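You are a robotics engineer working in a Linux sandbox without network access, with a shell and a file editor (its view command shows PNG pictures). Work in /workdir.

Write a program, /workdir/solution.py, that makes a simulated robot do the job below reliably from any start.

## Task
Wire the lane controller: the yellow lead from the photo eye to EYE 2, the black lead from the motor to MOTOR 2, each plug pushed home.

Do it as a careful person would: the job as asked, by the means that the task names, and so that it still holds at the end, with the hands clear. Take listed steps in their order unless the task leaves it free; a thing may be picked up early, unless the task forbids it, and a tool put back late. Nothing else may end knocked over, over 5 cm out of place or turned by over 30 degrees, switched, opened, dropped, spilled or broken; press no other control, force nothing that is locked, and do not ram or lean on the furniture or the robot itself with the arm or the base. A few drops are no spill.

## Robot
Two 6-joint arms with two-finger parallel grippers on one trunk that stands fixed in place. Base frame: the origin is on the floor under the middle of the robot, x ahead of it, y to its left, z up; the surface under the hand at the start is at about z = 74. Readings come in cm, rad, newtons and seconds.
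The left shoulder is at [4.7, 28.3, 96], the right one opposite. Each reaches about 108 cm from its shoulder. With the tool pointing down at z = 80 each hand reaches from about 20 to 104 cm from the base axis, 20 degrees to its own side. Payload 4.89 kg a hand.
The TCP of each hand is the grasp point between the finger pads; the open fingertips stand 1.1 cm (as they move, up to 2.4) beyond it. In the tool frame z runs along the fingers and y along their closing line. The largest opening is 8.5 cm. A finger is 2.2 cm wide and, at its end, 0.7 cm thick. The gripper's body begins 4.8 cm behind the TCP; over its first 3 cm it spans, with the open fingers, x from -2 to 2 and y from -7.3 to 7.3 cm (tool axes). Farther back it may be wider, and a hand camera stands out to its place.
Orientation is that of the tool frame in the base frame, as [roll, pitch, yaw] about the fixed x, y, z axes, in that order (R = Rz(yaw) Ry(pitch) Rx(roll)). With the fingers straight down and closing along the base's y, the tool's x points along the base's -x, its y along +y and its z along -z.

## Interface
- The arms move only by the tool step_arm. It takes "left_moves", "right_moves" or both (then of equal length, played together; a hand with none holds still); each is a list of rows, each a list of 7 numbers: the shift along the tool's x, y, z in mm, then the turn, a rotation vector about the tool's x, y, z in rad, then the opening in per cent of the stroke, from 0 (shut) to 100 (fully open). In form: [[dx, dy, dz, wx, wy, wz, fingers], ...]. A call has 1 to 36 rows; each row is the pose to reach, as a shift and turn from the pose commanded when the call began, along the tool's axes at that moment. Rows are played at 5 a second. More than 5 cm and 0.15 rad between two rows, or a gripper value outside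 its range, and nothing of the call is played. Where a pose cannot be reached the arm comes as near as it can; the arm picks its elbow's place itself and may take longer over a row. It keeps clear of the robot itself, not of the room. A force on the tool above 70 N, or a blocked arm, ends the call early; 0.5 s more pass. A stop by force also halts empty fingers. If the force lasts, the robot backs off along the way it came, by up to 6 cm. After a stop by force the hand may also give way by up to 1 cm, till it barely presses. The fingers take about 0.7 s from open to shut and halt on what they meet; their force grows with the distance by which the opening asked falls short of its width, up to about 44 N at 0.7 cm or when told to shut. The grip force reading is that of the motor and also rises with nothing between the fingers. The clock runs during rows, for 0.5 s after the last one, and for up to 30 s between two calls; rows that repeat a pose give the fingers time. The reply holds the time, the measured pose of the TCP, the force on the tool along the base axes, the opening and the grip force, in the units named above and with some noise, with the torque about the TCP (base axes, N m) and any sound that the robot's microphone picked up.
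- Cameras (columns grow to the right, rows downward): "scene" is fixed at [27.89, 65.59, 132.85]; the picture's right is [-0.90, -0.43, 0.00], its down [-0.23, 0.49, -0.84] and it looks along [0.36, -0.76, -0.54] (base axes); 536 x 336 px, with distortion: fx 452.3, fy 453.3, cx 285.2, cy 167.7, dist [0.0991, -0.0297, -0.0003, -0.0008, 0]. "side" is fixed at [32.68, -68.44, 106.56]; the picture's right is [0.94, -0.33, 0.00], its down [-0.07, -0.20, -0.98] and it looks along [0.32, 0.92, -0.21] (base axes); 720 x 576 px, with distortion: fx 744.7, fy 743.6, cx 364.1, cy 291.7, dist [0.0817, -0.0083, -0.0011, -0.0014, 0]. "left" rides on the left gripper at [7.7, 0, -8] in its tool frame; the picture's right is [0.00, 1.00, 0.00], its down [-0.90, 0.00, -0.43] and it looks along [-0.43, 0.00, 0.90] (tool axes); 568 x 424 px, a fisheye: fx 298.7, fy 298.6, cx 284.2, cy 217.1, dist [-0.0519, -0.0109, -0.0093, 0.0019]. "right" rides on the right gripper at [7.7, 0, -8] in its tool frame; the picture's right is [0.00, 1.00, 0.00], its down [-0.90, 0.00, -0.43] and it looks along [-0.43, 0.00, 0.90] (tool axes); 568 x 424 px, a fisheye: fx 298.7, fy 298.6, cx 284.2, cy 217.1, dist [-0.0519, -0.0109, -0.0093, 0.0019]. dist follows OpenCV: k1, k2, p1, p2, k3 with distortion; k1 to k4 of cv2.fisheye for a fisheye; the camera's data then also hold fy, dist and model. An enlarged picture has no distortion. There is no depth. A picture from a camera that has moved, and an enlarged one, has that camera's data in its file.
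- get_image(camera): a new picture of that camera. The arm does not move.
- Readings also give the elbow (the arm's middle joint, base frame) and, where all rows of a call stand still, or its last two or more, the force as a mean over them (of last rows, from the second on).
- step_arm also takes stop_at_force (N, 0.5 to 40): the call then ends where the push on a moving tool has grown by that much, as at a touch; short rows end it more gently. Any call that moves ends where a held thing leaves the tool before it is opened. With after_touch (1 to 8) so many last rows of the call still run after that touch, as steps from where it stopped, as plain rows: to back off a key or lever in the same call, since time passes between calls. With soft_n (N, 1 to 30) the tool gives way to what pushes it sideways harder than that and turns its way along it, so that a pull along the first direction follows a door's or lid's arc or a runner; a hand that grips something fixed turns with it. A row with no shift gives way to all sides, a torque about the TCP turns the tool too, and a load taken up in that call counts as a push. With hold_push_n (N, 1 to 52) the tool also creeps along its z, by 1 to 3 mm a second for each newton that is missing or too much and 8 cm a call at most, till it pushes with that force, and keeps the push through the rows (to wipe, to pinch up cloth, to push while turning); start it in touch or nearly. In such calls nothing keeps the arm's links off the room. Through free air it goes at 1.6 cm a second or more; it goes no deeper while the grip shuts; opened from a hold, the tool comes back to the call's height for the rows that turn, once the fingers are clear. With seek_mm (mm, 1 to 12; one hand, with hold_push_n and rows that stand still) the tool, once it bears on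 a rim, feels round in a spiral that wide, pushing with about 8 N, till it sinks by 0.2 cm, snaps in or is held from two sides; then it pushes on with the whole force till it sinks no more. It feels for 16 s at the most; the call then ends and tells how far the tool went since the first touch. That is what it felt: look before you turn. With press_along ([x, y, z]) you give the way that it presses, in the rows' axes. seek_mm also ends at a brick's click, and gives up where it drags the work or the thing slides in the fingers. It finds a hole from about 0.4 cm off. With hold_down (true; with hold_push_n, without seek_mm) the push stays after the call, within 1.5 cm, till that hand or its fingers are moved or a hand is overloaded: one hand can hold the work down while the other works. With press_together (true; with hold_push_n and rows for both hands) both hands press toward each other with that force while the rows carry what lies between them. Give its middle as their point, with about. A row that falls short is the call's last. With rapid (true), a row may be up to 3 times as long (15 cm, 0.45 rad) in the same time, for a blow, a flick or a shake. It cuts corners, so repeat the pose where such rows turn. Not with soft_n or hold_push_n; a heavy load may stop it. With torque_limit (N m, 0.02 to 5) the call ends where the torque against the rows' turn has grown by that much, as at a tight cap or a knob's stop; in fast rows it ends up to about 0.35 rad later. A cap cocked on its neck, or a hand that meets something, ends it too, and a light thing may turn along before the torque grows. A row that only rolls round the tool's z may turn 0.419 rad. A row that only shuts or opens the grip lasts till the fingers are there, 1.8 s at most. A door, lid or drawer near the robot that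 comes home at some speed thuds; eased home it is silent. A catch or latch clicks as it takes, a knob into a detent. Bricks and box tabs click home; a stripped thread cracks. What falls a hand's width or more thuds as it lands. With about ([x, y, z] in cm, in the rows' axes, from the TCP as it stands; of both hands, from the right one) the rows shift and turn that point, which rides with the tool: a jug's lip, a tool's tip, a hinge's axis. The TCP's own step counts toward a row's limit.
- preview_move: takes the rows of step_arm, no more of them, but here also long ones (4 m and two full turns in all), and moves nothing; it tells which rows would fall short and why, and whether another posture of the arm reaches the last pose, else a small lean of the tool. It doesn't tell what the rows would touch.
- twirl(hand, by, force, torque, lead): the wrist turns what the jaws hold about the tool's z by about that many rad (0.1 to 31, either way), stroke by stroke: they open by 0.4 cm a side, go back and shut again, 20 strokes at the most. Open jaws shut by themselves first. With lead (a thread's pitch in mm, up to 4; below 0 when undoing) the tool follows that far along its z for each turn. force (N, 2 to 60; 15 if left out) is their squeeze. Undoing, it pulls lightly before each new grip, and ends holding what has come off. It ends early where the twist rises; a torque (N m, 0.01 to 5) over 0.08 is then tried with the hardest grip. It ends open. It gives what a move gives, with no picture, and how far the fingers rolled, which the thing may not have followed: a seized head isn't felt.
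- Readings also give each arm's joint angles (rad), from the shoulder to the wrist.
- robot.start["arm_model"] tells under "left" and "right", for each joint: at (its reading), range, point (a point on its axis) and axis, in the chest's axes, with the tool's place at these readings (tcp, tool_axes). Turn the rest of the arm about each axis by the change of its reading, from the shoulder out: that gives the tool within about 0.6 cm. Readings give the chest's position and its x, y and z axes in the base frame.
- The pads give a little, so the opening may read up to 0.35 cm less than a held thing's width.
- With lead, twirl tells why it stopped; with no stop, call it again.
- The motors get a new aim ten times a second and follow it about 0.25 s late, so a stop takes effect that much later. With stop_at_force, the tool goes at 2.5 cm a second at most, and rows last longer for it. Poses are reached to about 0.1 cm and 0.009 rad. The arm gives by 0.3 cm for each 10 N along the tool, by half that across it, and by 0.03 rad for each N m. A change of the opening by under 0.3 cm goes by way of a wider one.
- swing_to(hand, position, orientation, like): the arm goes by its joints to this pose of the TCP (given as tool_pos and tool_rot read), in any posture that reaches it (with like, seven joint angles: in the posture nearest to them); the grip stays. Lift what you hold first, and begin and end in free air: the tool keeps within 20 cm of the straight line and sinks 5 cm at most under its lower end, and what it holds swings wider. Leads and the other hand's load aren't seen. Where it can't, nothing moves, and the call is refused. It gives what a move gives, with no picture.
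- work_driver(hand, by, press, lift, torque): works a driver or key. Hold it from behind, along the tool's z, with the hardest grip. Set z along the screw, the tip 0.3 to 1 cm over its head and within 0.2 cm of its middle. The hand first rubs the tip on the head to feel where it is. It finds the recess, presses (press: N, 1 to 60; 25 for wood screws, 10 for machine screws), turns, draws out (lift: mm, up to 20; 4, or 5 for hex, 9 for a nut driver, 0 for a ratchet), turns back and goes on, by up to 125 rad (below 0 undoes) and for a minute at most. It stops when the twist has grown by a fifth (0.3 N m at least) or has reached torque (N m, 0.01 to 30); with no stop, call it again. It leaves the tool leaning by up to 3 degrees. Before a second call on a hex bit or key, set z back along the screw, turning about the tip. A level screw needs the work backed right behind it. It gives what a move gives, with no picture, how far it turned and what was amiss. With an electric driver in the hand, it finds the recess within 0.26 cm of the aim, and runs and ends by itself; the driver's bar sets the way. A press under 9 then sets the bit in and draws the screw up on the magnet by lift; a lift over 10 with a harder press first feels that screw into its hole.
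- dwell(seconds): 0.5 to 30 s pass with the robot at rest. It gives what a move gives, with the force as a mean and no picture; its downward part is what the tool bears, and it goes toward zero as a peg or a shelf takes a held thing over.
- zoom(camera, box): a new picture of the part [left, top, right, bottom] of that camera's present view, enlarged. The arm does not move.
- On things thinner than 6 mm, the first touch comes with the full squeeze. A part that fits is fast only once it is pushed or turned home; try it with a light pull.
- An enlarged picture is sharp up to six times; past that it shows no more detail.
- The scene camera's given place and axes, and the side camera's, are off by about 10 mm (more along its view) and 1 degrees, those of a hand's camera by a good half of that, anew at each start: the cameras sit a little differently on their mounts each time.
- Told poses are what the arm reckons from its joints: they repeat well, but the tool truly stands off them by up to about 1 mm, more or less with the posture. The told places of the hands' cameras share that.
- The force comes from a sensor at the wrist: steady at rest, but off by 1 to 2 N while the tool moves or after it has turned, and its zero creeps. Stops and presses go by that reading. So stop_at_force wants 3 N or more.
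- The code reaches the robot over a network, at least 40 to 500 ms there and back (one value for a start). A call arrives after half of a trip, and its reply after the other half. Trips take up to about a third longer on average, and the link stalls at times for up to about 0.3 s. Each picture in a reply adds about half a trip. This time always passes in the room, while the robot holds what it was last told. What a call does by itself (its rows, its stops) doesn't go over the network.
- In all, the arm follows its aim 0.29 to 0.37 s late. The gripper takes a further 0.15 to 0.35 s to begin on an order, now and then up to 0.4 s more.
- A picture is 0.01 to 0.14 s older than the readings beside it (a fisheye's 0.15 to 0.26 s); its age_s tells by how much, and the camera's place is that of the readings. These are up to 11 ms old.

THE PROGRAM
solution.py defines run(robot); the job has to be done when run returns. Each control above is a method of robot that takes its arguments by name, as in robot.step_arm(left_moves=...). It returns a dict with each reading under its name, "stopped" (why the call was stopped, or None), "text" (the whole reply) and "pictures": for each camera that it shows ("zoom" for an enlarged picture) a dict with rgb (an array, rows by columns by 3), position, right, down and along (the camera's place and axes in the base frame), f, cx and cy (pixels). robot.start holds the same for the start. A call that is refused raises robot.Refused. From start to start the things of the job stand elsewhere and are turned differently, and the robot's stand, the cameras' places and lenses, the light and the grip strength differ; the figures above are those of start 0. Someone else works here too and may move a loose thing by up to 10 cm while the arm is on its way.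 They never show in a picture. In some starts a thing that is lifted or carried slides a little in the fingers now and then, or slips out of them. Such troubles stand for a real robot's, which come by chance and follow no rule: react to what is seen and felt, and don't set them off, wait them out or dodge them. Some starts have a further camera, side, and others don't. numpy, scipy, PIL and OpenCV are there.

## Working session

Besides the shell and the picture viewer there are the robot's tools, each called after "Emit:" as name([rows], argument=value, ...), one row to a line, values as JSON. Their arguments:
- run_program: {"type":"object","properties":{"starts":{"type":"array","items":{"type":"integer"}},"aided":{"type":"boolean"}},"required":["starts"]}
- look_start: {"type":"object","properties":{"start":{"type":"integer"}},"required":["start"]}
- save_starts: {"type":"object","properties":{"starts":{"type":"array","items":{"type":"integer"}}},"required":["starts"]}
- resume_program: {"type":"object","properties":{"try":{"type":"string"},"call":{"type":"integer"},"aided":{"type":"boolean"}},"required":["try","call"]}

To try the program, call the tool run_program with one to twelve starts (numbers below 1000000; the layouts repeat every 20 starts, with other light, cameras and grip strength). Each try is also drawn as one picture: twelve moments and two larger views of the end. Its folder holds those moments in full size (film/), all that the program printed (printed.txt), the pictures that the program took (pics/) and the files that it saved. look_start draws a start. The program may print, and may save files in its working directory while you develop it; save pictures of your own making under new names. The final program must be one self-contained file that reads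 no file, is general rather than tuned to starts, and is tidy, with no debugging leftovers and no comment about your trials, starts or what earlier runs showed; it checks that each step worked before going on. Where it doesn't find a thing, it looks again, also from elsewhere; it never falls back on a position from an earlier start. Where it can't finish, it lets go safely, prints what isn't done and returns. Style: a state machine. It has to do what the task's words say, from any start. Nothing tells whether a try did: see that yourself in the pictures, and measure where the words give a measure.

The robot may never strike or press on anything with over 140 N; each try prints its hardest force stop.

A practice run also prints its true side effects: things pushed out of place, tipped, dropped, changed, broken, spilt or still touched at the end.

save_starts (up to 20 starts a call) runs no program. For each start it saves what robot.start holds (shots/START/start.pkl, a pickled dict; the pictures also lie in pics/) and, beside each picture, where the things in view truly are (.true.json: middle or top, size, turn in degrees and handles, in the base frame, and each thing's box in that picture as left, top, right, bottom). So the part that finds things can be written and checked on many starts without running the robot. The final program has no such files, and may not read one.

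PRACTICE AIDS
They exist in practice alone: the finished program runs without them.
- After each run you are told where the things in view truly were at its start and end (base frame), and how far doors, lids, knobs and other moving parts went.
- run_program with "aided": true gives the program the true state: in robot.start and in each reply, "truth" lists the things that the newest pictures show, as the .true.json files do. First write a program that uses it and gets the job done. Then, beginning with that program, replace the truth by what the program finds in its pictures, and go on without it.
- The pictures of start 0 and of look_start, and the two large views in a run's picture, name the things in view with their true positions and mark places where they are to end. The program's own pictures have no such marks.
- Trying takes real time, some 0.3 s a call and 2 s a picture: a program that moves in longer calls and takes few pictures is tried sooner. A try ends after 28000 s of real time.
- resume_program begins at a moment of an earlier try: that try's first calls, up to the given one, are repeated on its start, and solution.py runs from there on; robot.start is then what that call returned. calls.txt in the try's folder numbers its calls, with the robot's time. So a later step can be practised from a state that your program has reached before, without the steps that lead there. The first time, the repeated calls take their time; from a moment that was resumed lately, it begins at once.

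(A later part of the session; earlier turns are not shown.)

```bash
cd /workdir && wc -l main.py footer.py && sed -n 1,520p main.py
```

```text
  982 main.py
   66 footer.py
 1048 total
"""Wire the lane controller: yellow lead from the photo eye to EYE 2, black lead from the motor to MOTOR 2.

The left hand plugs in the yellow lead, then the right hand the black one.  Each hand works with its
own camera, whose mount it calibrates on the socket plates.  Lengths are in cm, angles in rad.
"""
import itertools
from dataclasses import dataclass, field

import cv2
import numpy as np
from scipy import ndimage
from scipy.optimize import least_squares
from scipy.spatial.transform import Rotation

DEG = np.pi / 180
UP = np.array([0.0, 0.0, 1.0])

# The parts.  A plug's frame is in the middle of its body, x toward its tip.  A socket's frame is in
# the middle of its plate, x into the hole, z up.
BENCH_GUESS = 74.0
SOCKET_HEIGHT = 4.0
PLATE_SIZE = 2.4
BODY = np.array([1.5, 0.9, 0.8])
BODY_ROUNDING = 0.3
BOOT_LENGTH, BOOT_RADII, CABLE_RADIUS = 1.2, (0.54, 0.32), 0.22
TIP_LENGTH = {"yellow": 1.3, "black": 0.95}
HOLE_SIZE = {"yellow": (1.3, 0.92), "black": (0.6, 0.6)}

# The gripper and the way it holds a plug.
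STROKE = 8.5
FINGER_REACH, FINGER_HALF = 2.38, 1.1
GRIP_TILT = 15 * DEG
BENCH_GAP, FACE_GAP = 0.25, 0.4
ARM_GIVE = 0.03
STAGING_GAP = 7.5


# ---------------------------------------------------------------- geometry

class Pose:
    """A rigid frame; calling it takes points from that frame to its parent."""

    def __init__(self, p=(0.0, 0.0, 0.0), R=np.eye(3)):
        self.p, self.R = np.array(p, float), np.array(R, float)

    def __matmul__(self, other):
        return Pose(self(other.p), self.R @ other.R)

    def __call__(self, points):
        return np.asarray(points, float) @ self.R.T + self.p

    def inv(self):
        return Pose(-self.R.T @ self.p, self.R.T)

    def shifted(self, by):
        return Pose(self.p + by, self.R)

    def twist(self):
        """Shift and rotation vector as six numbers."""
        return np.r_[self.p, Rotation.from_matrix(self.R).as_rotvec()]

    @staticmethod
    def of(twist):
        return Pose(twist[:3], Rotation.from_rotvec(twist[3:]).as_matrix())

    @staticmethod
    def at(p, heading=0.0, pitch=0.0, roll=0.0):
        return Pose(p, Rotation.from_euler("xyz", [roll, pitch, heading]).as_matrix())

    @property
    def heading(self):
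        return np.arctan2(self.R[1, 0], self.R[0, 0])


def tool_at(p, heading, tilt):
    """Tool pose with the fingers down, leaning by tilt toward heading, the camera behind them."""
    return Pose.at(p, heading, -tilt) @ Pose(R=np.diag([-1.0, 1.0, -1.0]))


def grip_for(tilt):
    """Tool pose in the frame of a plug that it holds by the body's sides."""
    ahead = FINGER_REACH * np.sin(tilt) + FINGER_HALF * np.cos(tilt)
    below = FINGER_REACH * np.cos(tilt) + FINGER_HALF * abs(np.sin(tilt))
    return tool_at([BODY[0] - FACE_GAP - ahead, 0, BENCH_GAP - BODY[2] + below], 0, tilt)


def between(a, b, step, turn):
    """Poses on the straight way from a to b, b included."""
    twist = (a.inv() @ b).twist()
    n = int(max(1, np.ceil(np.linalg.norm(twist[:3]) / step), np.ceil(np.linalg.norm(twist[3:]) / turn)))
    return [a @ Pose.of(twist * k / n) for k in range(1, n + 1)]


class Box:
    """A block that reaches from low to high in a frame."""

    def __init__(self, frame, low, high):
        self.frame, self.low, self.high = frame, np.array(low, float), np.array(high, float)

    def points(self, spacing=1.0):
        axes = [np.linspace(a, b, int(np.ceil((b - a) / spacing)) + 1) for a, b in zip(self.low, self.high)]
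        return self.frame(np.stack(np.meshgrid(*axes), -1).reshape(-1, 3))

    def distance(self, points):
        local = self.frame.inv()(points)
        out = np.maximum(self.low - local, local - self.high)
        return np.linalg.norm(np.maximum(out, 0), axis=-1) + np.minimum(out.max(-1), 0)


def finger_boxes(tool, opening):
    """The two fingers and their links."""
    inner = opening / 2
    parts = [(FINGER_HALF, inner, inner + 0.8, 1.4, FINGER_REACH),
             (FINGER_HALF, inner, inner + 1.5, -1.4, 1.4),
             (1.9, max(inner - 1.5, 0.5), min(inner + 3.4, 7.3), -3.2, -1.4),
             (2.0, 0.0, min(inner + 4.6, 7.3), -4.8, -3.2)]
    return [Box(tool, [-x, min(s * a, s * b), z0], [x, max(s * a, s * b), z1])
            for x, a, b, z0, z1 in parts for s in (-1, 1)]


def gripper_points(opening):
    """Points that fill the gripper and its camera, in the tool frame."""
    boxes = finger_boxes(Pose(), opening) + [
        Box(Pose(), [-2.0, -7.3, -7.8], [2.0, 7.3, -4.8]),
        Box(Pose(), [-4.2, -4.6, -16.0], [4.2, 4.6, -7.8]),
        Box(Pose(), [4.0, -2.0, -12.0], [10.0, 2.0, -7.0])]
    return np.vstack([box.points(0.9) for box in boxes])


# ---------------------------------------------------------------- pictures

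def camera_pose(picture):
    axes = np.array([picture["right"], picture["down"], picture["along"]]).T
    return Pose(picture["position"], Rotation.from_matrix(axes).as_matrix())


class View:
    """A picture of a hand's camera, with the pose that the camera had."""

    def __init__(self, picture, pose):
        self.picture, self.pose = picture, pose
        self.rgb = picture["rgb"].astype(np.float32)
        self.focal = np.array([picture["f"], picture.get("fy", picture["f"])])
        self.centre = np.array([picture["cx"], picture["cy"]])
        self.fisheye = np.array(picture["dist"], float) if picture.get("model") == "fisheye" else None

    def project(self, points, pose=None):
        q = (pose or self.pose).inv()(points)
        if self.fisheye is None:
            return q[..., :2] / np.maximum(q[..., 2:], 1e-3) * self.focal + self.centre
        r = np.linalg.norm(q[..., :2], axis=-1, keepdims=True) + 1e-9
        angle = np.minimum(np.arctan2(r, q[..., 2:]), 1.4)
        bent = angle * np.polyval(np.r_[self.fisheye[::-1], 1.0], angle ** 2)
        return q[..., :2] / r * bent * self.focal + self.centre

    def on_level(self, pixel, z):
        """The point at height z that is seen at a pixel, or None."""
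        xy = (np.asarray(pixel, float) - self.centre) / self.focal
        if self.fisheye is not None:
            xy = cv2.fisheye.undistortPoints(xy[None, None], np.eye(3), self.fisheye)[0, 0]
        ray = self.pose.R @ np.r_[xy, 1.0]
        return self.pose.p + ray * (z - self.pose.p[2]) / ray[2] if ray[2] < -0.1 else None

    def sample(self, image, points):
        """The values of an image at a grid of points of the room."""
        pixels = self.project(points).astype(np.float32)
        return cv2.remap(image, pixels[..., 0], pixels[..., 1], cv2.INTER_LINEAR)

    def cover(self, shapes):
        """Mask of the pixels that convex shapes, each given by its points, cover."""
        mask = np.zeros(self.rgb.shape[:2], np.uint8)
        for points in shapes:
            pixels = np.clip(self.project(points), -1e4, 1e4)
            cv2.fillConvexPoly(mask, cv2.convexHull(np.round(pixels).astype(np.int32)), 1)
        return mask


def read_at(image, pixels):
    return ndimage.map_coordinates(image, [pixels[..., 1], pixels[..., 0]], order=1, mode="nearest")


def edge_offsets(image, pixels, normals, reach):
    """How far along each normal the image drops most steeply, and how steeply it drops there."""
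    steps = np.arange(-reach - 4, reach + 5)
    sideways = np.arange(-3, 4, 1.5)[:, None] * normals[:, None, ::-1] * [1, -1]
    grid = pixels[:, None, None] + steps[:, None, None] * normals[:, None, None] + sideways[:, None]
    drop = -ndimage.gaussian_filter1d(read_at(image, grid).mean(2), 1.3, axis=1, order=1)
    best = 4 + np.argmax((drop * np.exp(-0.5 * (steps / reach) ** 2))[:, 4:-4], axis=1)
    rows = np.arange(len(best))
    best += np.argmax([drop[rows, best + k] for k in (-1, 0, 1)], axis=0) - 1
    a, b, c = (drop[rows, best + k] for k in (-1, 0, 1))
    fraction = np.clip(0.5 * (a - c) / np.minimum(a - 2 * b + c, -1e-6), -1, 1)
    return steps[best] + fraction, np.where(b >= np.maximum(a, c), b, 0.0)


# ---------------------------------------------------------------- sockets

@dataclass(eq=False)
class Socket:
    colour: str
    frame: Pose
    name: str = ""
    plugged: bool = False
    digit_votes: list = field(default_factory=list)

    def seat(self, gap=0.0):
        """Pose of a plug whose body stands gap short of home."""
        return self.frame @ Pose([-BODY[0] - gap, 0, 0])


def plate_corners(frame, size=PLATE_SIZE):
    return frame(np.array([[0, 1, 1], [0, -1, 1], [0, -1, -1], [0, 1, -1]]) * size / 2)


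def face_grid(frame, across, heights):
    y, z = np.meshgrid(across, heights)
    return frame(np.stack([np.zeros_like(y), y, z], -1))


def find_plates(view, level, heading=0.0):
    """Sockets in a picture: bright square plates with a dark hole, on a dark upright face."""
    red, green, blue = np.moveaxis(cv2.GaussianBlur(view.rgb, (0, 0), 0.5), -1, 0)
    ticks = np.linspace(1.6, -1.6, 33)
    y, z = np.abs(np.meshgrid(ticks, ticks))
    found = []
    for threshold in (60, 80, 105, 135, 170):
        outlines, nesting = cv2.findContours((red > threshold).astype(np.uint8), cv2.RETR_CCOMP, cv2.CHAIN_APPROX_NONE)
        for k, outline in enumerate(outlines):
            shape = cv2.moments(cv2.convexHull(outline))
            if nesting[0, k, 3] >= 0 or shape["m00"] < 25:
                continue
            middle = view.on_level([shape["m10"] / shape["m00"], shape["m01"] / shape["m00"]], level)
            if middle is None:
                continue
            frame = Pose.at(middle, heading)
            expected = cv2.contourArea(view.project(plate_corners(frame)).astype(np.float32))
            if not 0.5 * expected < shape["m00"] < 1.6 * expected:
                continue
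            grid = face_grid(frame, ticks, ticks)
            r, g, b = (view.sample(channel, grid) for channel in (red, green, blue))
            rim = (np.maximum(y, z) > 0.75) & (np.maximum(y, z) < 1.0)
            colour = "yellow" if b[rim].mean() < 0.55 * r[rim].mean() else "black"
            hole = (y < HOLE_SIZE[colour][0] / 2) & (z < HOLE_SIZE[colour][1] / 2)
            model = ndimage.gaussian_filter(((np.maximum(y, z) < PLATE_SIZE / 2) & ~hole).astype(float), 1.2)
            likeness = np.corrcoef(model.ravel(), r.ravel())[0, 1]
            if likeness > 0.75 and r[np.maximum(y, z) < 0.15].mean() < 0.85 * r[rim].mean():
                found.append((likeness, Socket(colour, frame)))
    sockets = []
    for _, socket in sorted(found, key=lambda item: -item[0]):
        if all(np.linalg.norm(socket.frame.p - other.frame.p) > 2.5 for other in sockets):
            sockets.append(socket)
    return sockets


def trace_plate(view, frame):
    """The four corner pixels of the plate seen near frame, or None."""
    red = view.rgb[..., 0]
    corners = view.project(plate_corners(frame))
    for reach in (16, 5):
        sides = []
        for a, b in zip(corners, np.roll(corners, -1, 0)):
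            normal = (b - a)[::-1] * [1, -1] / np.linalg.norm(b - a)
            normal *= np.sign(normal @ (a - corners.mean(0)))
            pixels = a + np.linspace(0.2, 0.8, 30)[:, None] * (b - a)
            offsets, drops = edge_offsets(red, pixels, np.tile(normal, (30, 1)), reach)
            edge = (pixels + offsets[:, None] * normal)[drops > 4].astype(np.float32)
            if len(edge) < 22:
                return None
            dx, dy, x, y = cv2.fitLine(edge, cv2.DIST_HUBER, 0, 1e-3, 1e-3).ravel().astype(float)
            sides.append(np.cross([x, y, 1], [x + dx, y + dy, 1]))
        crossings = np.cross(np.roll(sides, 1, 0), sides)
        corners = crossings[:, :2] / crossings[:, 2:]
    return corners


def read_digit(view, frame):
    """The last sign of the label over a socket: 1, 2 or None."""
    strip = view.sample(view.rgb[..., 0], face_grid(frame, np.arange(3.0, -3.0, -0.02), np.arange(3.0, 1.55, -0.02)))
    if strip.min() == 0 and (strip == 0).mean() > 0.02:
        return None
    ink = (strip > (np.percentile(strip, 30) + np.percentile(strip, 97)) / 2).astype(np.uint8)
    _, _, stats, _ = cv2.connectedComponentsWithStats(ink)
    signs = sorted((x, y, w, h) for x, y, w, h, _ in stats[1:] if 30 < h < 56 and 0.4 * h < w < 1.2 * h)
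    if len(signs) < 2:
        return None
    x, y, w, h = signs[-1]
    gap = x - signs[-2][0] - signs[-2][2]
    sign = cv2.resize(ink[y:y + h, x:x + w].astype(np.float32), (10, 20), interpolation=cv2.INTER_AREA)
    if not 0.2 * h < gap < 0.8 * h or sign[18].mean() < 0.7:
        return None
    stem, bow = sign[4:8, 4:6].mean(), sign[4:8, 8:].mean()
    return 1 if stem > bow + 0.4 else 2 if bow > stem + 0.4 else None


def adjust(sightings, sockets):
    """Fit the camera's error of mounting and the sockets' frames to the traced plate corners.

    Returns that error, the frames and the misfit of each sighting in pixels.
    """
    def unpack(x):
        return Pose.of(x[:6]), [Pose.at(s[:3], s[3]) for s in x[7:].reshape(-1, 4)]

    def misfits(x):
        trim, frames = unpack(x)
        return np.array([view.project(plate_corners(frames[sockets.index(socket)], x[6]),
                                      camera_pose(view.picture) @ trim) - corners
                         for socket, view, corners in sightings])

    def residuals(x):
        levels = x[9::4]
        return np.r_[misfits(x).ravel() / 1.0, x[:3] / 0.6, x[3:6] / 0.012, (x[6] - PLATE_SIZE) / 0.05,
                     (levels - levels.mean()) / 0.05]

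    guess = np.concatenate([np.zeros(6), [PLATE_SIZE]] + [np.r_[s.frame.p, s.frame.heading] for s in sockets])
    x = least_squares(residuals, guess, loss="soft_l1", f_scale=2.0, x_scale="jac").x
    return *unpack(x), np.sqrt((misfits(x) ** 2).mean((1, 2)))


# ---------------------------------------------------------------- plugs

def plug_shapes():
    """Body, boot and the start of the cable, as convex sets of points."""
    a, b = np.meshgrid(*[np.linspace(0, np.pi / 2, 6)] * 2)
    octant = np.stack([np.cos(a) * np.cos(b), np.sin(a) * np.cos(b), np.sin(b)], -1).reshape(-1, 3)
    corner = BODY - BODY_ROUNDING + BODY_ROUNDING * octant
    body = np.vstack([corner * signs for signs in itertools.product((-1, 1), repeat=3)])
    around = np.linspace(0, 2 * np.pi, 24, endpoint=False)

    def rings(*places):
        return np.vstack([np.c_[np.full(24, -BODY[0] - back), r * np.cos(around), r * np.sin(around)]
                          for back, r in places])

    return (body, rings((0, BOOT_RADII[0]), (BOOT_LENGTH, BOOT_RADII[1])),
            rings((BOOT_LENGTH, CABLE_RADIUS), (BOOT_LENGTH + 1.0, CABLE_RADIUS)))


PLUG_SHAPES = plug_shapes()


def plug_mask(rgb, colour):
    """Pixels that have the colour of a lead."""
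    red, green, blue = np.moveaxis(cv2.GaussianBlur(rgb, (0, 0), 0.8), -1, 0)
    if colour == "yellow":
        return (red > 0.97 * green) & (blue < 0.55 * red) & (red > 40)
    bench = green[bench_mask(rgb)]
    dark = 0.62 * np.median(bench) if bench.size else 70.0
    return (green < dark) & (green < 1.06 * red + 1) & (blue > 0.55 * red)


def bench_mask(rgb):
    red, green, blue = np.moveaxis(cv2.GaussianBlur(rgb, (0, 0), 0.8), -1, 0)
    return (green > 1.02 * red) & (green > 1.04 * blue) & (green > 45)


def plug_contrast(rgb, colour):
    """An image that drops from the plug to what lies around it."""
    red, green, blue = np.moveaxis(rgb, -1, 0)
    return red - 0.4 * green - 0.6 * blue if colour == "yellow" else 0.6 * red - 1.6 * green


def plug_outline(view, pose, hidden=None, spacing=7):
    """Points of the plug (in its frame) on its outline, their pixels and outward normals."""
    hulls = []
    for shape in PLUG_SHAPES:
        pixels = view.project(pose(shape))
        order = cv2.convexHull(pixels.astype(np.float32), returnPoints=False).ravel()
        order = np.r_[order, order[0]]
        sides = np.diff(pixels[order], axis=0)
        lengths = np.linalg.norm(sides, axis=1) + 1e-9
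        hulls.append((shape[order], pixels[order], sides[:, ::-1] * [1, -1] / lengths[:, None], lengths))
    parts = []
    for k, (points, pixels, normals, lengths) in enumerate(hulls[:2]):
        run = np.r_[0, np.cumsum(lengths)]
        marks = np.arange(0, run[-1] - 1e-6, spacing)
        i = np.searchsorted(run, marks, side="right") - 1
        share = ((marks - run[i]) / lengths[i])[:, None]
        part = np.c_[points[i] + share * (points[i + 1] - points[i]),
                     pixels[i] + share * (pixels[i + 1] - pixels[i]), normals[i]]
        for _, corners, outward, _ in hulls[:k] + hulls[k + 1:]:
            part = part[(part[:, 3:5] @ outward.T - (corners[:-1] * outward).sum(1)).max(1) > 4]
        parts.append(part)
    part = np.vstack(parts)
    part = part[((part[:, 3:5] > 6) & (part[:, 3:5] < np.array(view.rgb.shape[1::-1]) - 7)).all(1)]
    if hidden is not None:
        u, v = np.round(part[:, 3:5] + 4 * part[:, 5:]).astype(int).T
        part = part[hidden[v, u] == 0]
    return part[:, :3], part[:, 3:5], part[:, 5:]


def fit_plug(view, colour, start, prior, slack, hidden=None):
    """Pull the plug's outline onto the picture's edges.

    slack tells, for each shift and turn, how far the plug is expected to be from the prior pose.
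    Returns the pose and the share of the outline that lies on an edge.
    """
    image = plug_contrast(view.rgb, colour)
    x = (prior.inv() @ start).twist()
    support = 0.0
    for reach in (14, 10, 7, 5, 4, 4):
        pose = prior @ Pose.of(x)
        points, pixels, normals = plug_outline(view, pose, hidden)
        if len(points) < 15:
            return pose, 0.0
        offsets, drops = edge_offsets(image, pixels, normals, reach)
        seen = drops > 1.5
        support = np.mean(seen & (np.abs(offsets) < 2.0))
        slopes = np.array([((view.project((prior @ Pose.of(x + step))(points)) - pixels) * normals).sum(1) / 1e-3
                           for step in np.eye(6) * 1e-3]).T
        slopes -= ((view.project(pose(points)) - pixels) * normals).sum(1)[:, None] / 1e-3
        change = np.zeros(6)
        for _ in range(4):
            weights = 0.2 * seen * np.minimum(drops / 6, 1) / (1 + ((offsets - slopes @ change) / (0.35 * reach)) ** 2) ** 2
            normal = slopes.T @ (slopes * weights[:, None]) + np.diag(1 / slack ** 2)
            change = np.linalg.solve(normal, slopes.T @ (weights * offsets) - x / slack ** 2)
        x = x + change
    return prior @ Pose.of(x), support


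def edge_strength(view, colour):
    """A function that tells how well a pose's outline lies on the picture's edges."""
    smooth = cv2.GaussianBlur(plug_contrast(view.rgb, colour), (0, 0), 2.0)

    def strength(pose, hidden=None):
        _, pixels, normals = plug_outline(view, pose, hidden, spacing=10)
        drops = read_at(smooth, pixels - 7 * normals) - read_at(smooth, pixels + 7 * normals)
        return np.tanh(drops / 25).sum() / max(len(drops), 25)

    return strength


LYING_SLACK = np.array([2.0, 2.0, 0.1, 3 * DEG, 2 * DEG, 30 * DEG])
HELD_SLACK = np.array([0.25, 0.15, 0.2, 1.5 * DEG, 4 * DEG, 1.5 * DEG])
SEATED_SLACK = np.array([0.5, 0.06, 0.04, 2 * DEG, 1.5 * DEG, 1.5 * DEG])


def spot_plugs(view, colour, bench, hidden, around):
    """Places in a wide picture where a lead's colour is too broad for its cable."""
    cell = 0.1
    x, y = np.meshgrid(np.arange(-35, 25, cell) + around[0], np.arange(-45, 45, cell) + around[1])
    grid = np.stack([x, y, np.full_like(x, bench + BODY[2])], -1)
    inside = cv2.erode((view.rgb.max(-1) > 6).astype(np.uint8), np.ones((5, 5)), borderValue=0)
    usable = (inside > 0) & (hidden == 0)
    lead = view.sample((plug_mask(view.rgb, colour) & usable).astype(np.float32), grid) > 0.5
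    green = view.sample(bench_mask(view.rgb).astype(np.float32), grid)
    depth = cv2.distanceTransform(lead.astype(np.uint8), cv2.DIST_L2, 5) * cell
    labels, count = ndimage.label(depth > 0.55)
    green_near = cv2.blur(green, (70, 70))
    spots = []
    for k, part in enumerate(ndimage.find_objects(labels), 1):
        core = labels[part] == k
        if depth[part][core].max() < 2.2 and core.sum() * cell ** 2 < 14 and green_near[part][core].mean() > 0.25:
            spots.append((core.sum(), grid[part][core].mean(0)))
    return [spot for _, spot in sorted(spots, key=lambda item: -item[0])]


def locate_plug(view, colour, spot, bench):
    """Pose of the plug that lies on the bench near spot in an enlarged picture, and its support."""
    shrink = 4
    mask = cv2.resize(plug_mask(view.rgb, colour).astype(np.float32), None, fx=1 / shrink, fy=1 / shrink,
                      interpolation=cv2.INTER_AREA)
    middle = np.r_[spot[:2], bench + BODY[2]]
    anchor = view.project(middle)
    half = int(np.abs(view.project(middle + np.eye(3)[:2] * 4.5) - anchor).max() / shrink)
    padded = cv2.copyMakeBorder(mask, half, half, half, half, cv2.BORDER_CONSTANT, value=0)
    rows, columns = np.indices(mask.shape)
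    far = np.hypot(columns - anchor[0] / shrink, rows - anchor[1] / shrink) > 0.4 * half
    guesses = []
    for heading in np.arange(-180, 180, 7.5) * DEG:
        template = np.zeros((2 * half + 1,) * 2, np.uint8)
        for shape in PLUG_SHAPES:
            pixels = (view.project(Pose.at(middle, heading)(shape)) - anchor) / shrink + half
            cv2.fillConvexPoly(template, cv2.convexHull(np.round(pixels).astype(np.int32)), 1)
        ring = cv2.dilate(template, cv2.getStructuringElement(cv2.MORPH_ELLIPSE, (half // 4 * 2 + 1,) * 2)) - template
        weights = ((template - 0.7 * ring) / template.sum()).astype(np.float32)
        scores = np.where(far, -1, cv2.matchTemplate(padded, weights, cv2.TM_CCORR))
        row, column = np.unravel_index(np.argmax(scores), scores.shape)
        place = view.on_level((np.array([column, row]) + 0.5) * shrink - 0.5, middle[2])
        guesses.append((scores[row, column], Pose.at(place, heading)))
    score, guess = max(guesses, key=lambda item: item[0])
    if score < 0.35:
        return guess, 0.0
    upright = fit_plug(view, colour, guess, guess, LYING_SLACK)
    turned = guess.shifted(UP * (BODY[1] - BODY[2])) @ Pose.at([0, 0, 0], roll=90 * DEG)
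    on_side = fit_plug(view, colour, turned, turned, LYING_SLACK[[0, 2, 1, 3, 5, 4]])
    return on_side if on_side[1] > upright[1] + 0.15 else upright


def locate_held(view, colour, expected, hidden):
    """Pose of a held plug, which may have slid or pivoted between the pads, and its support."""
    strength = edge_strength(view, colour)
    sight = expected.R.T @ (expected.p - view.pose.p)
    sight /= np.linalg.norm(sight)
    across = np.cross(sight, [0, 1, 0])
    trials = []
    for shift, depth, pitch in itertools.product(np.arange(-1.2, 1.21, 0.1), (-0.5, 0, 0.5), np.arange(-30, 31, 6) * DEG):
        pose = expected @ Pose.at(shift * across + depth * sight, pitch=pitch)
        trials.append((strength(pose, hidden) - 0.04 * (abs(shift) + abs(depth) + 3 * abs(pitch)), pose))
    starts = [expected] + [pose for _, pose in sorted(trials, key=lambda item: -item[0])[:4]]
    fits = [fit_plug(view, colour, start, start, HELD_SLACK, hidden) for start in starts]
    best = max(fits, key=lambda fit: fit[1])
    return fits[0] if fits[0][1] > best[1] - 0.08 else best


# ---------------------------------------------------------------- a hand

class Hand:
    """One arm with its gripper and camera."""

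    def __init__(self, robot, side):
        self.robot, self.side = robot, side
        self.sign = 1 if side == "left" else -1
        self.reply = robot.start
        self.aim = self.pose()
        self.opening = STROKE
        picture = robot.start["pictures"][side]
        self.lens = View(picture, camera_pose(picture))
        self.mount = self.aim.inv() @ self.lens.pose
        self.trim = Pose()

    def reading(self, name):
```

```bash
cd /workdir && sed -n 520,982p main.py
```

```text
    def reading(self, name):
        return np.array(self.reply[f"{self.side}_{name}"], float)

    def pose(self):
        return Pose(self.reading("tool_pos"), Rotation.from_euler("xyz", self.reading("tool_rot")).as_matrix())

    def heard(self, sound):
        return any(line.startswith("heard") and sound in line for line in self.reply["text"].splitlines())

    def play(self, poses, **options):
        """One call through these poses; tells whether it ran to its end."""
        rows = []
        for pose in poses:
            twist = (self.aim.inv() @ pose).twist()
            rows.append([float(v) for v in (*twist[:3] * 10, *twist[3:], 100 * self.opening / STROKE)])
        self.reply = self.robot.step_arm(**{f"{self.side}_moves": rows}, **options)
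        self.aim = self.pose() if self.reply["stopped"] else poses[-1]
        return not self.reply["stopped"]

    def move(self, *stations, step=3.5, turn=0.12, **options):
        """Go through the stations in free air; tells whether the last was reached."""
        poses = []
        for station in stations:
            poses += between(poses[-1] if poses else self.aim, station, step, turn)
        poses += poses[-1:]
        for k in range(0, len(poses), 36):
            if not self.play(poses[k:k + 36], **options):
                return False
        miss = (self.aim.inv() @ self.pose()).twist()
        if np.linalg.norm(miss[:3]) > 0.3 or np.linalg.norm(miss[3:]) > 0.03:
            self.aim = self.pose()
            return False
        return True

    def set_fingers(self, opening):
        self.opening = opening
        self.play([self.aim] * 6)

    def look(self):
        picture = self.robot.get_image(camera=self.side)["pictures"][self.side]
        return View(picture, camera_pose(picture) @ self.trim)

    def zoom(self, point, radius):
        """An enlarged picture of what lies within radius of a point."""
        camera = self.pose() @ self.mount @ self.trim
        size = np.array(self.lens.rgb.shape[1::-1])
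        half = int(np.clip(self.lens.focal[0] * radius / np.linalg.norm(point - camera.p), 47, 150))
        u, v = np.clip(self.lens.project(point, camera), half, size - half).astype(int).tolist()
        picture = self.robot.zoom(camera=self.side, box=[u - half, v - half, u + half, v + half])["pictures"]["zoom"]
        return View(picture, camera_pose(picture) @ self.trim)

    def facing(self, point, heading, tilt, distance):
        """Tool pose from which the camera looks at a point."""
        camera = tool_at([0, 0, 0], heading, tilt) @ self.mount
        return tool_at(point - distance * camera.R[:, 2] - camera.p, heading, tilt)


# ---------------------------------------------------------------- the job

class GiveUp(Exception):
    """The step in hand cannot be done."""


class Wiring:
    """The state machine: each state is a method that returns the next one."""

    NAMES = {"yellow": ("the photo eye", "EYE"), "black": ("the motor", "MOTOR")}
    MAX_ROUNDS = 10

    def __init__(self, robot):
        self.robot = robot
        self.hands = {"yellow": Hand(robot, "left"), "black": Hand(robot, "right")}
        self.bench = BENCH_GUESS
        self.device, self.ports = {}, {}
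        self.targets, self.abandoned, self.rounds = {}, [], {}
        self.colour, self.socket = "yellow", None
        self.plug = None
        self.held = None
        self.misses = 0
        self.inspections = 0

    @property
    def hand(self):
        return self.hands[self.colour]

    def run(self):
        state = self.survey
        while state:
            try:
                state = state()
            except (GiveUp, self.robot.Refused) as reason:
                print(f"gave up in {state.__name__}: {reason}")
                state = self.recover if self.socket and self.socket not in self.abandoned else self.finish

    # ---- the room

    def housings(self):
        """Boxes round the photo eye, the controller and the motor."""
        eye, motor = self.device["yellow"].frame, self.device["black"].frame
        left = max((s.frame for s in self.ports["yellow"]), key=lambda frame: frame.p[1])
        right = min((s.frame for s in self.ports["black"]), key=lambda frame: frame.p[1])
        foot = -SOCKET_HEIGHT
        return [Box(eye, [0, -1.8, foot], [5.2, 1.8, 7.3]),
                Box(left, [0, -12.0, foot], [9.0, 3.7, 3.7]), Box(right, [0, -3.4, foot], [9.0, 12.0, 3.7]),
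                Box(motor, [0, -3.6, foot], [7.2, 3.6, 4.2]), Box(motor, [2.8, -0.7, 4.0], [4.3, 0.7, 6.8]),
                Box(motor, [0.2, -14.5, foot], [7.0, -3.6, 3.4])]

    def seated_plugs(self):
        return [Box(socket.frame, [-4.4, -1.0, -0.9], [0, 1.0, 0.9])
                for pair in self.targets.values() for socket in pair if socket.plugged]

    def clearance(self, tools, points):
        """Least distance from points that ride with the tool to anything that stands on the bench."""
        boxes = self.housings() + self.seated_plugs()
        return min(box.distance(tool(points)).min() for tool in tools for box in boxes)

    def travel(self, goal):
        """Take the empty hand to a pose, over the housings if they are in the straight way."""
        hand = self.hand
        points = gripper_points(STROKE)
        way = between(hand.aim, goal, 2.0, 0.15)
        ends = self.clearance([hand.aim, goal], points)
        if self.clearance(way, points) >= min(1.5, ends - 0.05):
            return hand.move(goal)
        high = self.bench + 17
        return hand.move(hand.aim.shifted(UP * max(0, high - hand.aim.p[2])),
                         goal.shifted(UP * max(0, high - goal.p[2])), goal)

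    def park(self, hand):
        """Raise a hand and take it aside."""
        rest = tool_at([50, 38 * hand.sign, self.bench + 28], 0, 0)
        if np.linalg.norm(hand.aim.p - rest.p) > 1:
            hand.move(hand.aim.shifted(UP * max(0, self.bench + 18 - hand.aim.p[2])), rest)

    def use(self, colour):
        self.colour = colour
        for other in self.hands.values():
            if other is not self.hand:
                self.park(other)

    # ---- states: getting to know the sockets

    def survey(self):
        """Find, for each lead, the lone socket of its device and the pair on the controller."""
        for colour in ("black", "yellow"):
            self.use(colour)
            hand = self.hand
            for x, y, height, tilt in [(58, 14, 21, 25), (68, 14, 19, 25), (48, 14, 19, 25), (62, 26, 19, 25),
                                       (62, 2, 19, 25), (76, 12, 19, 20), (42, 16, 22, 10), (55, -12, 21, 25)]:
                hand.move(tool_at([x, y * hand.sign, self.bench + height], 0, tilt * DEG))
                seen = [s for s in find_plates(hand.look(), self.bench + SOCKET_HEIGHT) if s.colour == colour]
                if self.sort_out(seen):
                    break
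            else:
                raise GiveUp(f"the sockets for the {colour} lead were not found")
        return self.choose

    def sort_out(self, seen):
        """Take three plates in a row, two of them close together, for this lead's sockets."""
        for a, b in itertools.combinations(seen, 2):
            row = b.frame.p - a.frame.p
            row *= np.sign(row[1])
            if not 3.5 < np.linalg.norm(row) < 8.5 or abs(row[0]) > 0.8 * row[1]:
                continue
            lone = [s for s in seen if 8.5 < min(np.linalg.norm(s.frame.p - t.frame.p) for t in (a, b)) < 35]
            if len(lone) == 1:
                span = lone[0].frame.p - (a.frame.p + b.frame.p) / 2
                for socket in (a, b, lone[0]):
                    socket.frame = Pose.at(socket.frame.p, -np.arctan(span[0] / span[1]))
                self.device[self.colour], self.ports[self.colour] = lone[0], [a, b]
                return True
        return False

    def sight(self, socket):
        """Trace a socket's plate from where the hand stands, and read its label."""
        view = self.hand.zoom(socket.frame.p + UP * 0.8, 3.8)
        near = [s for s in find_plates(view, socket.frame.p[2], socket.frame.heading)
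                if s.colour == socket.colour and np.linalg.norm(s.frame.p - socket.frame.p) < 2.5]
        corners = trace_plate(view, near[0].frame) if near else None
        return [] if corners is None else [(socket, view, corners)]

    def measure(self):
        """See this lead's sockets from several sides, calibrate the camera and read the labels."""
        hand, device, ports = self.hand, self.device[self.colour], self.ports[self.colour]
        sockets, sightings = ports + [device], []
        for farther in (0, 2, 4):
            for group, heading, tilt, distance, aside in [
                    (ports, 0, 32, 20, 0), (ports, -40, 10, 24, 0), (ports, 40, 10, 24, 0),
                    (sockets, 0, 32, 23, 3), ([device], 0, 32, 23, 10), ([device], -30, 22, 24, 0)]:
                middle = Pose(np.mean([s.frame.p for s in group], axis=0), device.frame.R)
                heading = middle.heading + (heading * hand.sign + 3 * farther) * DEG
                self.travel(hand.facing(middle([0, aside * hand.sign, 0]), heading, tilt * DEG, distance + farther))
                for socket in group:
                    sightings += self.sight(socket)
            if min(sum(s is socket for s, _, _ in sightings) for socket in sockets) < 2:
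                continue
            trim, frames, misfit = adjust(sightings, sockets)
            if misfit.max() > 4:
                sightings = [s for s, error in zip(sightings, misfit) if error < max(4, 0.6 * misfit.max())]
                trim, frames, misfit = adjust(sightings, sockets)
            if misfit.max() > 4:
                continue
            hand.trim = trim
            for socket, frame in zip(sockets, frames):
                socket.frame = frame
            votes = [[read_digit(View(view.picture, camera_pose(view.picture) @ trim), port.frame)
                      for s, view, _ in sightings if s is port] for port in ports]
            twos = [v.count(2) - v.count(1) for v in votes]
            if twos[0] != twos[1]:
                port = ports[int(np.argmax(twos))]
                device.name, port.name = self.NAMES[self.colour][0], self.NAMES[self.colour][1] + " 2"
                self.targets[self.colour] = [device, port]
                for socket in (device, port):
                    print(f"socket of {socket.name} at {socket.frame.p.round(2)}, "
                          f"heading {socket.frame.heading / DEG:.1f} deg")
                return self.choose
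        raise GiveUp(f"the sockets for the {self.colour} lead could not be measured and read")

    def choose(self):
        """Pick the next socket to fill, in the task's order."""
        self.socket = None
        for colour in ("yellow", "black"):
            if colour not in self.targets:
                self.use(colour)
                return self.measure
            for socket in self.targets[colour]:
                if not socket.plugged and socket not in self.abandoned:
                    self.use(colour)
                    self.socket = socket
                    self.bench = socket.frame.p[2] - SOCKET_HEIGHT
                    return self.find
        return self.inspect

    # ---- states: one plug

    def count_round(self):
        self.rounds[self.socket] = self.rounds.get(self.socket, 0) + 1
        if self.rounds[self.socket] > self.MAX_ROUNDS:
            raise GiveUp("too many tries")

    def loose_plugs(self, wanted):
        """The loose plugs of this lead that are seen from where the hand stands."""
        hand = self.hand
        view = hand.look()
        in_the_way = self.housings() + self.seated_plugs() + finger_boxes(hand.pose(), hand.opening)
        hidden = cv2.dilate(view.cover([box.points(3.0) for box in in_the_way]), np.ones((5, 5)))
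        plugs = []
        for spot in spot_plugs(view, self.colour, self.bench, hidden, self.socket.frame.p)[:5]:
            if len(plugs) < wanted and all(np.linalg.norm(spot - plug.p) > 1.5 for plug in plugs):
                plug, support = locate_plug(hand.zoom(spot, 5.5), self.colour, spot, self.bench)
                if support > 0.5:
                    plugs.append(plug)
        return plugs

    def find(self):
        """Look for the plug that goes into this socket."""
        self.count_round()
        hand, socket = self.hand, self.socket
        other = next(s for s in self.targets[self.colour] if s is not socket)
        wanted = 1 if other.plugged else 2
        middle = Pose((socket.frame.p + other.frame.p) / 2, socket.frame.R)
        hand.opening = STROKE
        plugs = []
        for back, aside, height in [(16, -3, 24), (6, -3, 20), (28, -3, 24), (12, -16, 22), (12, 12, 22), (0, -3, 20)]:
            self.travel(tool_at(middle([-back, aside * hand.sign, height - SOCKET_HEIGHT]), middle.heading, 0))
            seen = self.loose_plugs(wanted)
            plugs = (seen + [p for p in plugs if all(np.linalg.norm(p.p - s.p) > 1.5 for s in seen)])[:wanted]
            if len(plugs) == wanted:
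                break
        if not plugs:
            print(f"no loose {self.colour} plug in sight")
            return self.check
        toward = socket.frame.p - other.frame.p
        self.plug = max(plugs, key=lambda plug: plug.p @ toward)
        print(f"{self.colour} plug for {socket.name} at {self.plug.p.round(2)}, heading {self.plug.heading / DEG:.0f} deg")
        return self.grasp

    def plan_grasp(self, plug):
        """Tool pose and opening with which the plug can be taken from above, or None."""
        level = Pose.at(plug.p, plug.heading)
        for tilt, opening in itertools.product(np.array([15, 22, 29, 8, 0, -10, -20]) * DEG, (3.2, 2.6)):
            tool = level @ grip_for(tilt)
            way = [tool @ Pose([0, 0, -back]) for back in (0, 1.5, 3, 4.5)]
            if self.clearance(way, gripper_points(opening)) > 0.25:
                return tool, opening
        return None

    def grasp(self):
        """Go over the plug, make sure that it still lies there, and take it."""
        hand = self.hand
        plan = self.plan_grasp(self.plug)
        if plan is None:
            raise GiveUp("no room to take the plug")
        tool, hand.opening = plan
        self.travel(tool @ Pose([0, 0, -4.5]))
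        plug, support = fit_plug(hand.zoom(self.plug.p, 3.6), self.colour, self.plug, self.plug,
                                 np.array([0.3, 0.3, 0.15, 3 * DEG, 3 * DEG, 5 * DEG]))
        if support < 0.45:
            print("the plug is not where it was")
            return self.find
        self.plug = plug
        tool, hand.opening = self.plan_grasp(plug) or plan
        hand.move(tool @ Pose([0, 0, -2.5]), tool, stop_at_force=6)
        hand.set_fingers(0)
        width = float(hand.reading("width"))
        if not 1.4 < width < 2.0:
            print(f"the fingers closed to {width:.2f} cm, which is not the plug")
            self.let_go()
            return self.find
        self.held = hand.pose().inv() @ plug
        self.held = Pose(self.held.p * [1, 0, 1], self.held.R)
        self.misses = 0
        return self.carry

    def holding(self):
        return 1.3 < self.hand.reading("width") < 2.1

    def let_go(self):
        hand = self.hand
        hand.set_fingers(3.2)
        self.held = None
        hand.move(hand.aim @ Pose([0, 0, -5.5]), step=1.5)

    def lost(self):
        print("the plug left the fingers")
        self.hand.move(self.hand.aim.shifted(UP * 4))
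        self.held = None
        return self.find

    def staging(self):
        return self.socket.seat(TIP_LENGTH[self.colour] + STAGING_GAP)

    def carry(self):
        """Lift the plug and bring it in front of its socket."""
        hand, goal = self.hand, self.staging()
        start, grip = hand.aim @ self.held, self.held.inv()
        points = np.vstack([gripper_points(1.8), self.held(Box(Pose(), [-2.7, -0.9, -0.8], [2.8, 0.9, 0.8]).points())])
        local = self.socket.frame.inv()(start.p)
        ways = []
        for lift in (0, 3, 6, 10):
            raised = start.shifted(UP * (goal.p[2] + lift - start.p[2]))
            backed = raised.shifted(self.socket.frame.R[:, 0] * min(0, -STAGING_GAP - local[0]))
            stations = [raised, backed, goal.shifted(UP * lift), goal]
            way = [pose @ grip for a, b in zip(stations, stations[1:]) for pose in between(a, b, 1.5, 0.15)]
            room = self.clearance(way, points)
            ways.append((min(room, 1.0, self.clearance([raised @ grip], points)) - 0.01 * lift, stations))
        stations = max(ways, key=lambda way: way[0])[1]
        hand.move(*[station @ grip for station in stations], step=1.6, turn=0.1)
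        return self.align if self.holding() else self.lost

    def align(self):
        """See how the plug sits in the fingers."""
        hand = self.hand
        tool = hand.pose()
        expected = tool @ self.held
        view = hand.zoom(expected([-0.4, 0, 0]), 2.9)
        pads = view.cover([box.points(3.0) for box in finger_boxes(tool, 1.7)[:4]]) if self.colour == "black" else None
        plug, support = locate_held(view, self.colour, expected, pads)
        if support < 0.45:
            print("the plug is not seen well in the fingers")
            return self.set_down
        self.held = tool.inv() @ plug
        return self.insert

    def insert(self):
        """Line the tip up with the hole and push until the plug goes no further."""
        hand, socket, tip = self.hand, self.socket, TIP_LENGTH[self.colour]
        grip = self.held.inv()
        sideways, upward = [(0, 0), (0, 0), (0, 0.25), (0, -0.25), (0.25, 0), (-0.25, 0)][self.misses]
        front = socket.seat(tip + 0.4) @ Pose([0, sideways, upward]) @ grip
        hand.move(socket.seat(tip + 2.5) @ grip, front, step=1.2, turn=0.05, stop_at_force=12)
        if not self.holding():
            return self.lost
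        return self.push

    def push(self):
        hand, socket, tip = self.hand, self.socket, TIP_LENGTH[self.colour]
        inward = socket.frame.R[:, 0]
        gap, snapped, force = tip + 0.4, False, 0.0
        for _ in range(10):
            limit = 16.0 if gap > tip - 0.3 else 26.0
            advance = max(0.1, (limit - force) * ARM_GIVE)
            hand.play(between(hand.aim, hand.aim.shifted(inward * advance), 0.15, 0.1) + [hand.aim.shifted(inward * advance)] * 2)
            snapped = (snapped or hand.heard("snap")) and not hand.heard("pop")
            force = -hand.reading("contact_force") @ inward
            before, gap = gap, (socket.seat().p - (hand.pose() @ self.held).p) @ inward
            if before - gap < 0.04 and force > limit - 4 or gap < -0.6 or not self.holding():
                break
        print(f"pushed with {force:.0f} N to {gap:.2f} cm from home" + (", and it snapped in" if snapped else ""))
        if snapped or gap < tip - 0.45:
            hand.play([hand.aim.shifted(-inward * max(0.0, force - 2) * ARM_GIVE)] * 2)
            self.let_go()
            return self.check
        self.misses += 1
        hand.move(hand.aim.shifted(-inward * (STAGING_GAP + 0.5)), step=1.2)
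        if not self.holding():
            return self.lost
        return self.align if self.misses < 6 else self.set_down

    def set_down(self):
        """Lay the plug on the bench in front of its socket, to take it anew."""
        hand = self.hand
        rest = self.staging().shifted(UP * (BODY[2] + 0.1 - SOCKET_HEIGHT))
        hand.move(rest @ grip_for(GRIP_TILT), step=0.5, stop_at_force=4)
        self.let_go()
        return self.find

    def gap_of(self, socket):
        """How far the plug in a socket stands short of home, as the camera sees it; None if there is none."""
        view = self.hand.zoom(socket.seat(0.4).p, 3.8)
        strength = edge_strength(view, socket.colour)
        start = max((socket.seat(gap) for gap in np.arange(0, 1.3, 0.1)), key=strength)
        plug, support = fit_plug(view, socket.colour, start, start, SEATED_SLACK)
        return (socket.seat().p - plug.p) @ socket.frame.R[:, 0] if support > 0.35 else None

    def check(self):
        """Look at the socket: is the plug home?"""
        hand, socket = self.hand, self.socket
        self.travel(socket.seat() @ grip_for(GRIP_TILT) @ Pose([0, 0, -5.5]))
        gap = self.gap_of(socket)
        if gap is None:
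            print(f"no plug in {socket.name}")
            return self.find
        print(f"the plug in {socket.name} stands {gap:.2f} cm from home")
        if gap < 0.2:
            socket.plugged = True
            return self.choose
        return self.regrip

    def regrip(self):
        """Take hold of a plug that is only partly in."""
        self.count_round()
        hand, socket = self.hand, self.socket
        plug = socket.seat(self.gap_of(socket) or 0.0)
        hand.opening = 3.2
        tool = plug @ grip_for(GRIP_TILT)
        hand.move(tool @ Pose([0, 0, -4]), tool, stop_at_force=6)
        hand.set_fingers(0)
        self.held = hand.pose().inv() @ plug
        return self.push

    # ---- states: the end

    def inspect(self):
        return self.finish

    def recover(self):
        self.abandoned.append(self.socket)
        if self.held:
            self.set_down()
        return self.choose

    def finish(self):
        for hand in self.hands.values():
            self.park(hand)
        for colour, (device, port) in self.NAMES.items():
            done = [s.name for s in self.targets.get(colour, []) if s.plugged]
            for name in (device, port + " 2"):
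                print(f"{colour} plug in {name}: " + ("home" if name in done else "NOT DONE"))


def run(robot):
    Wiring(robot).run()
```

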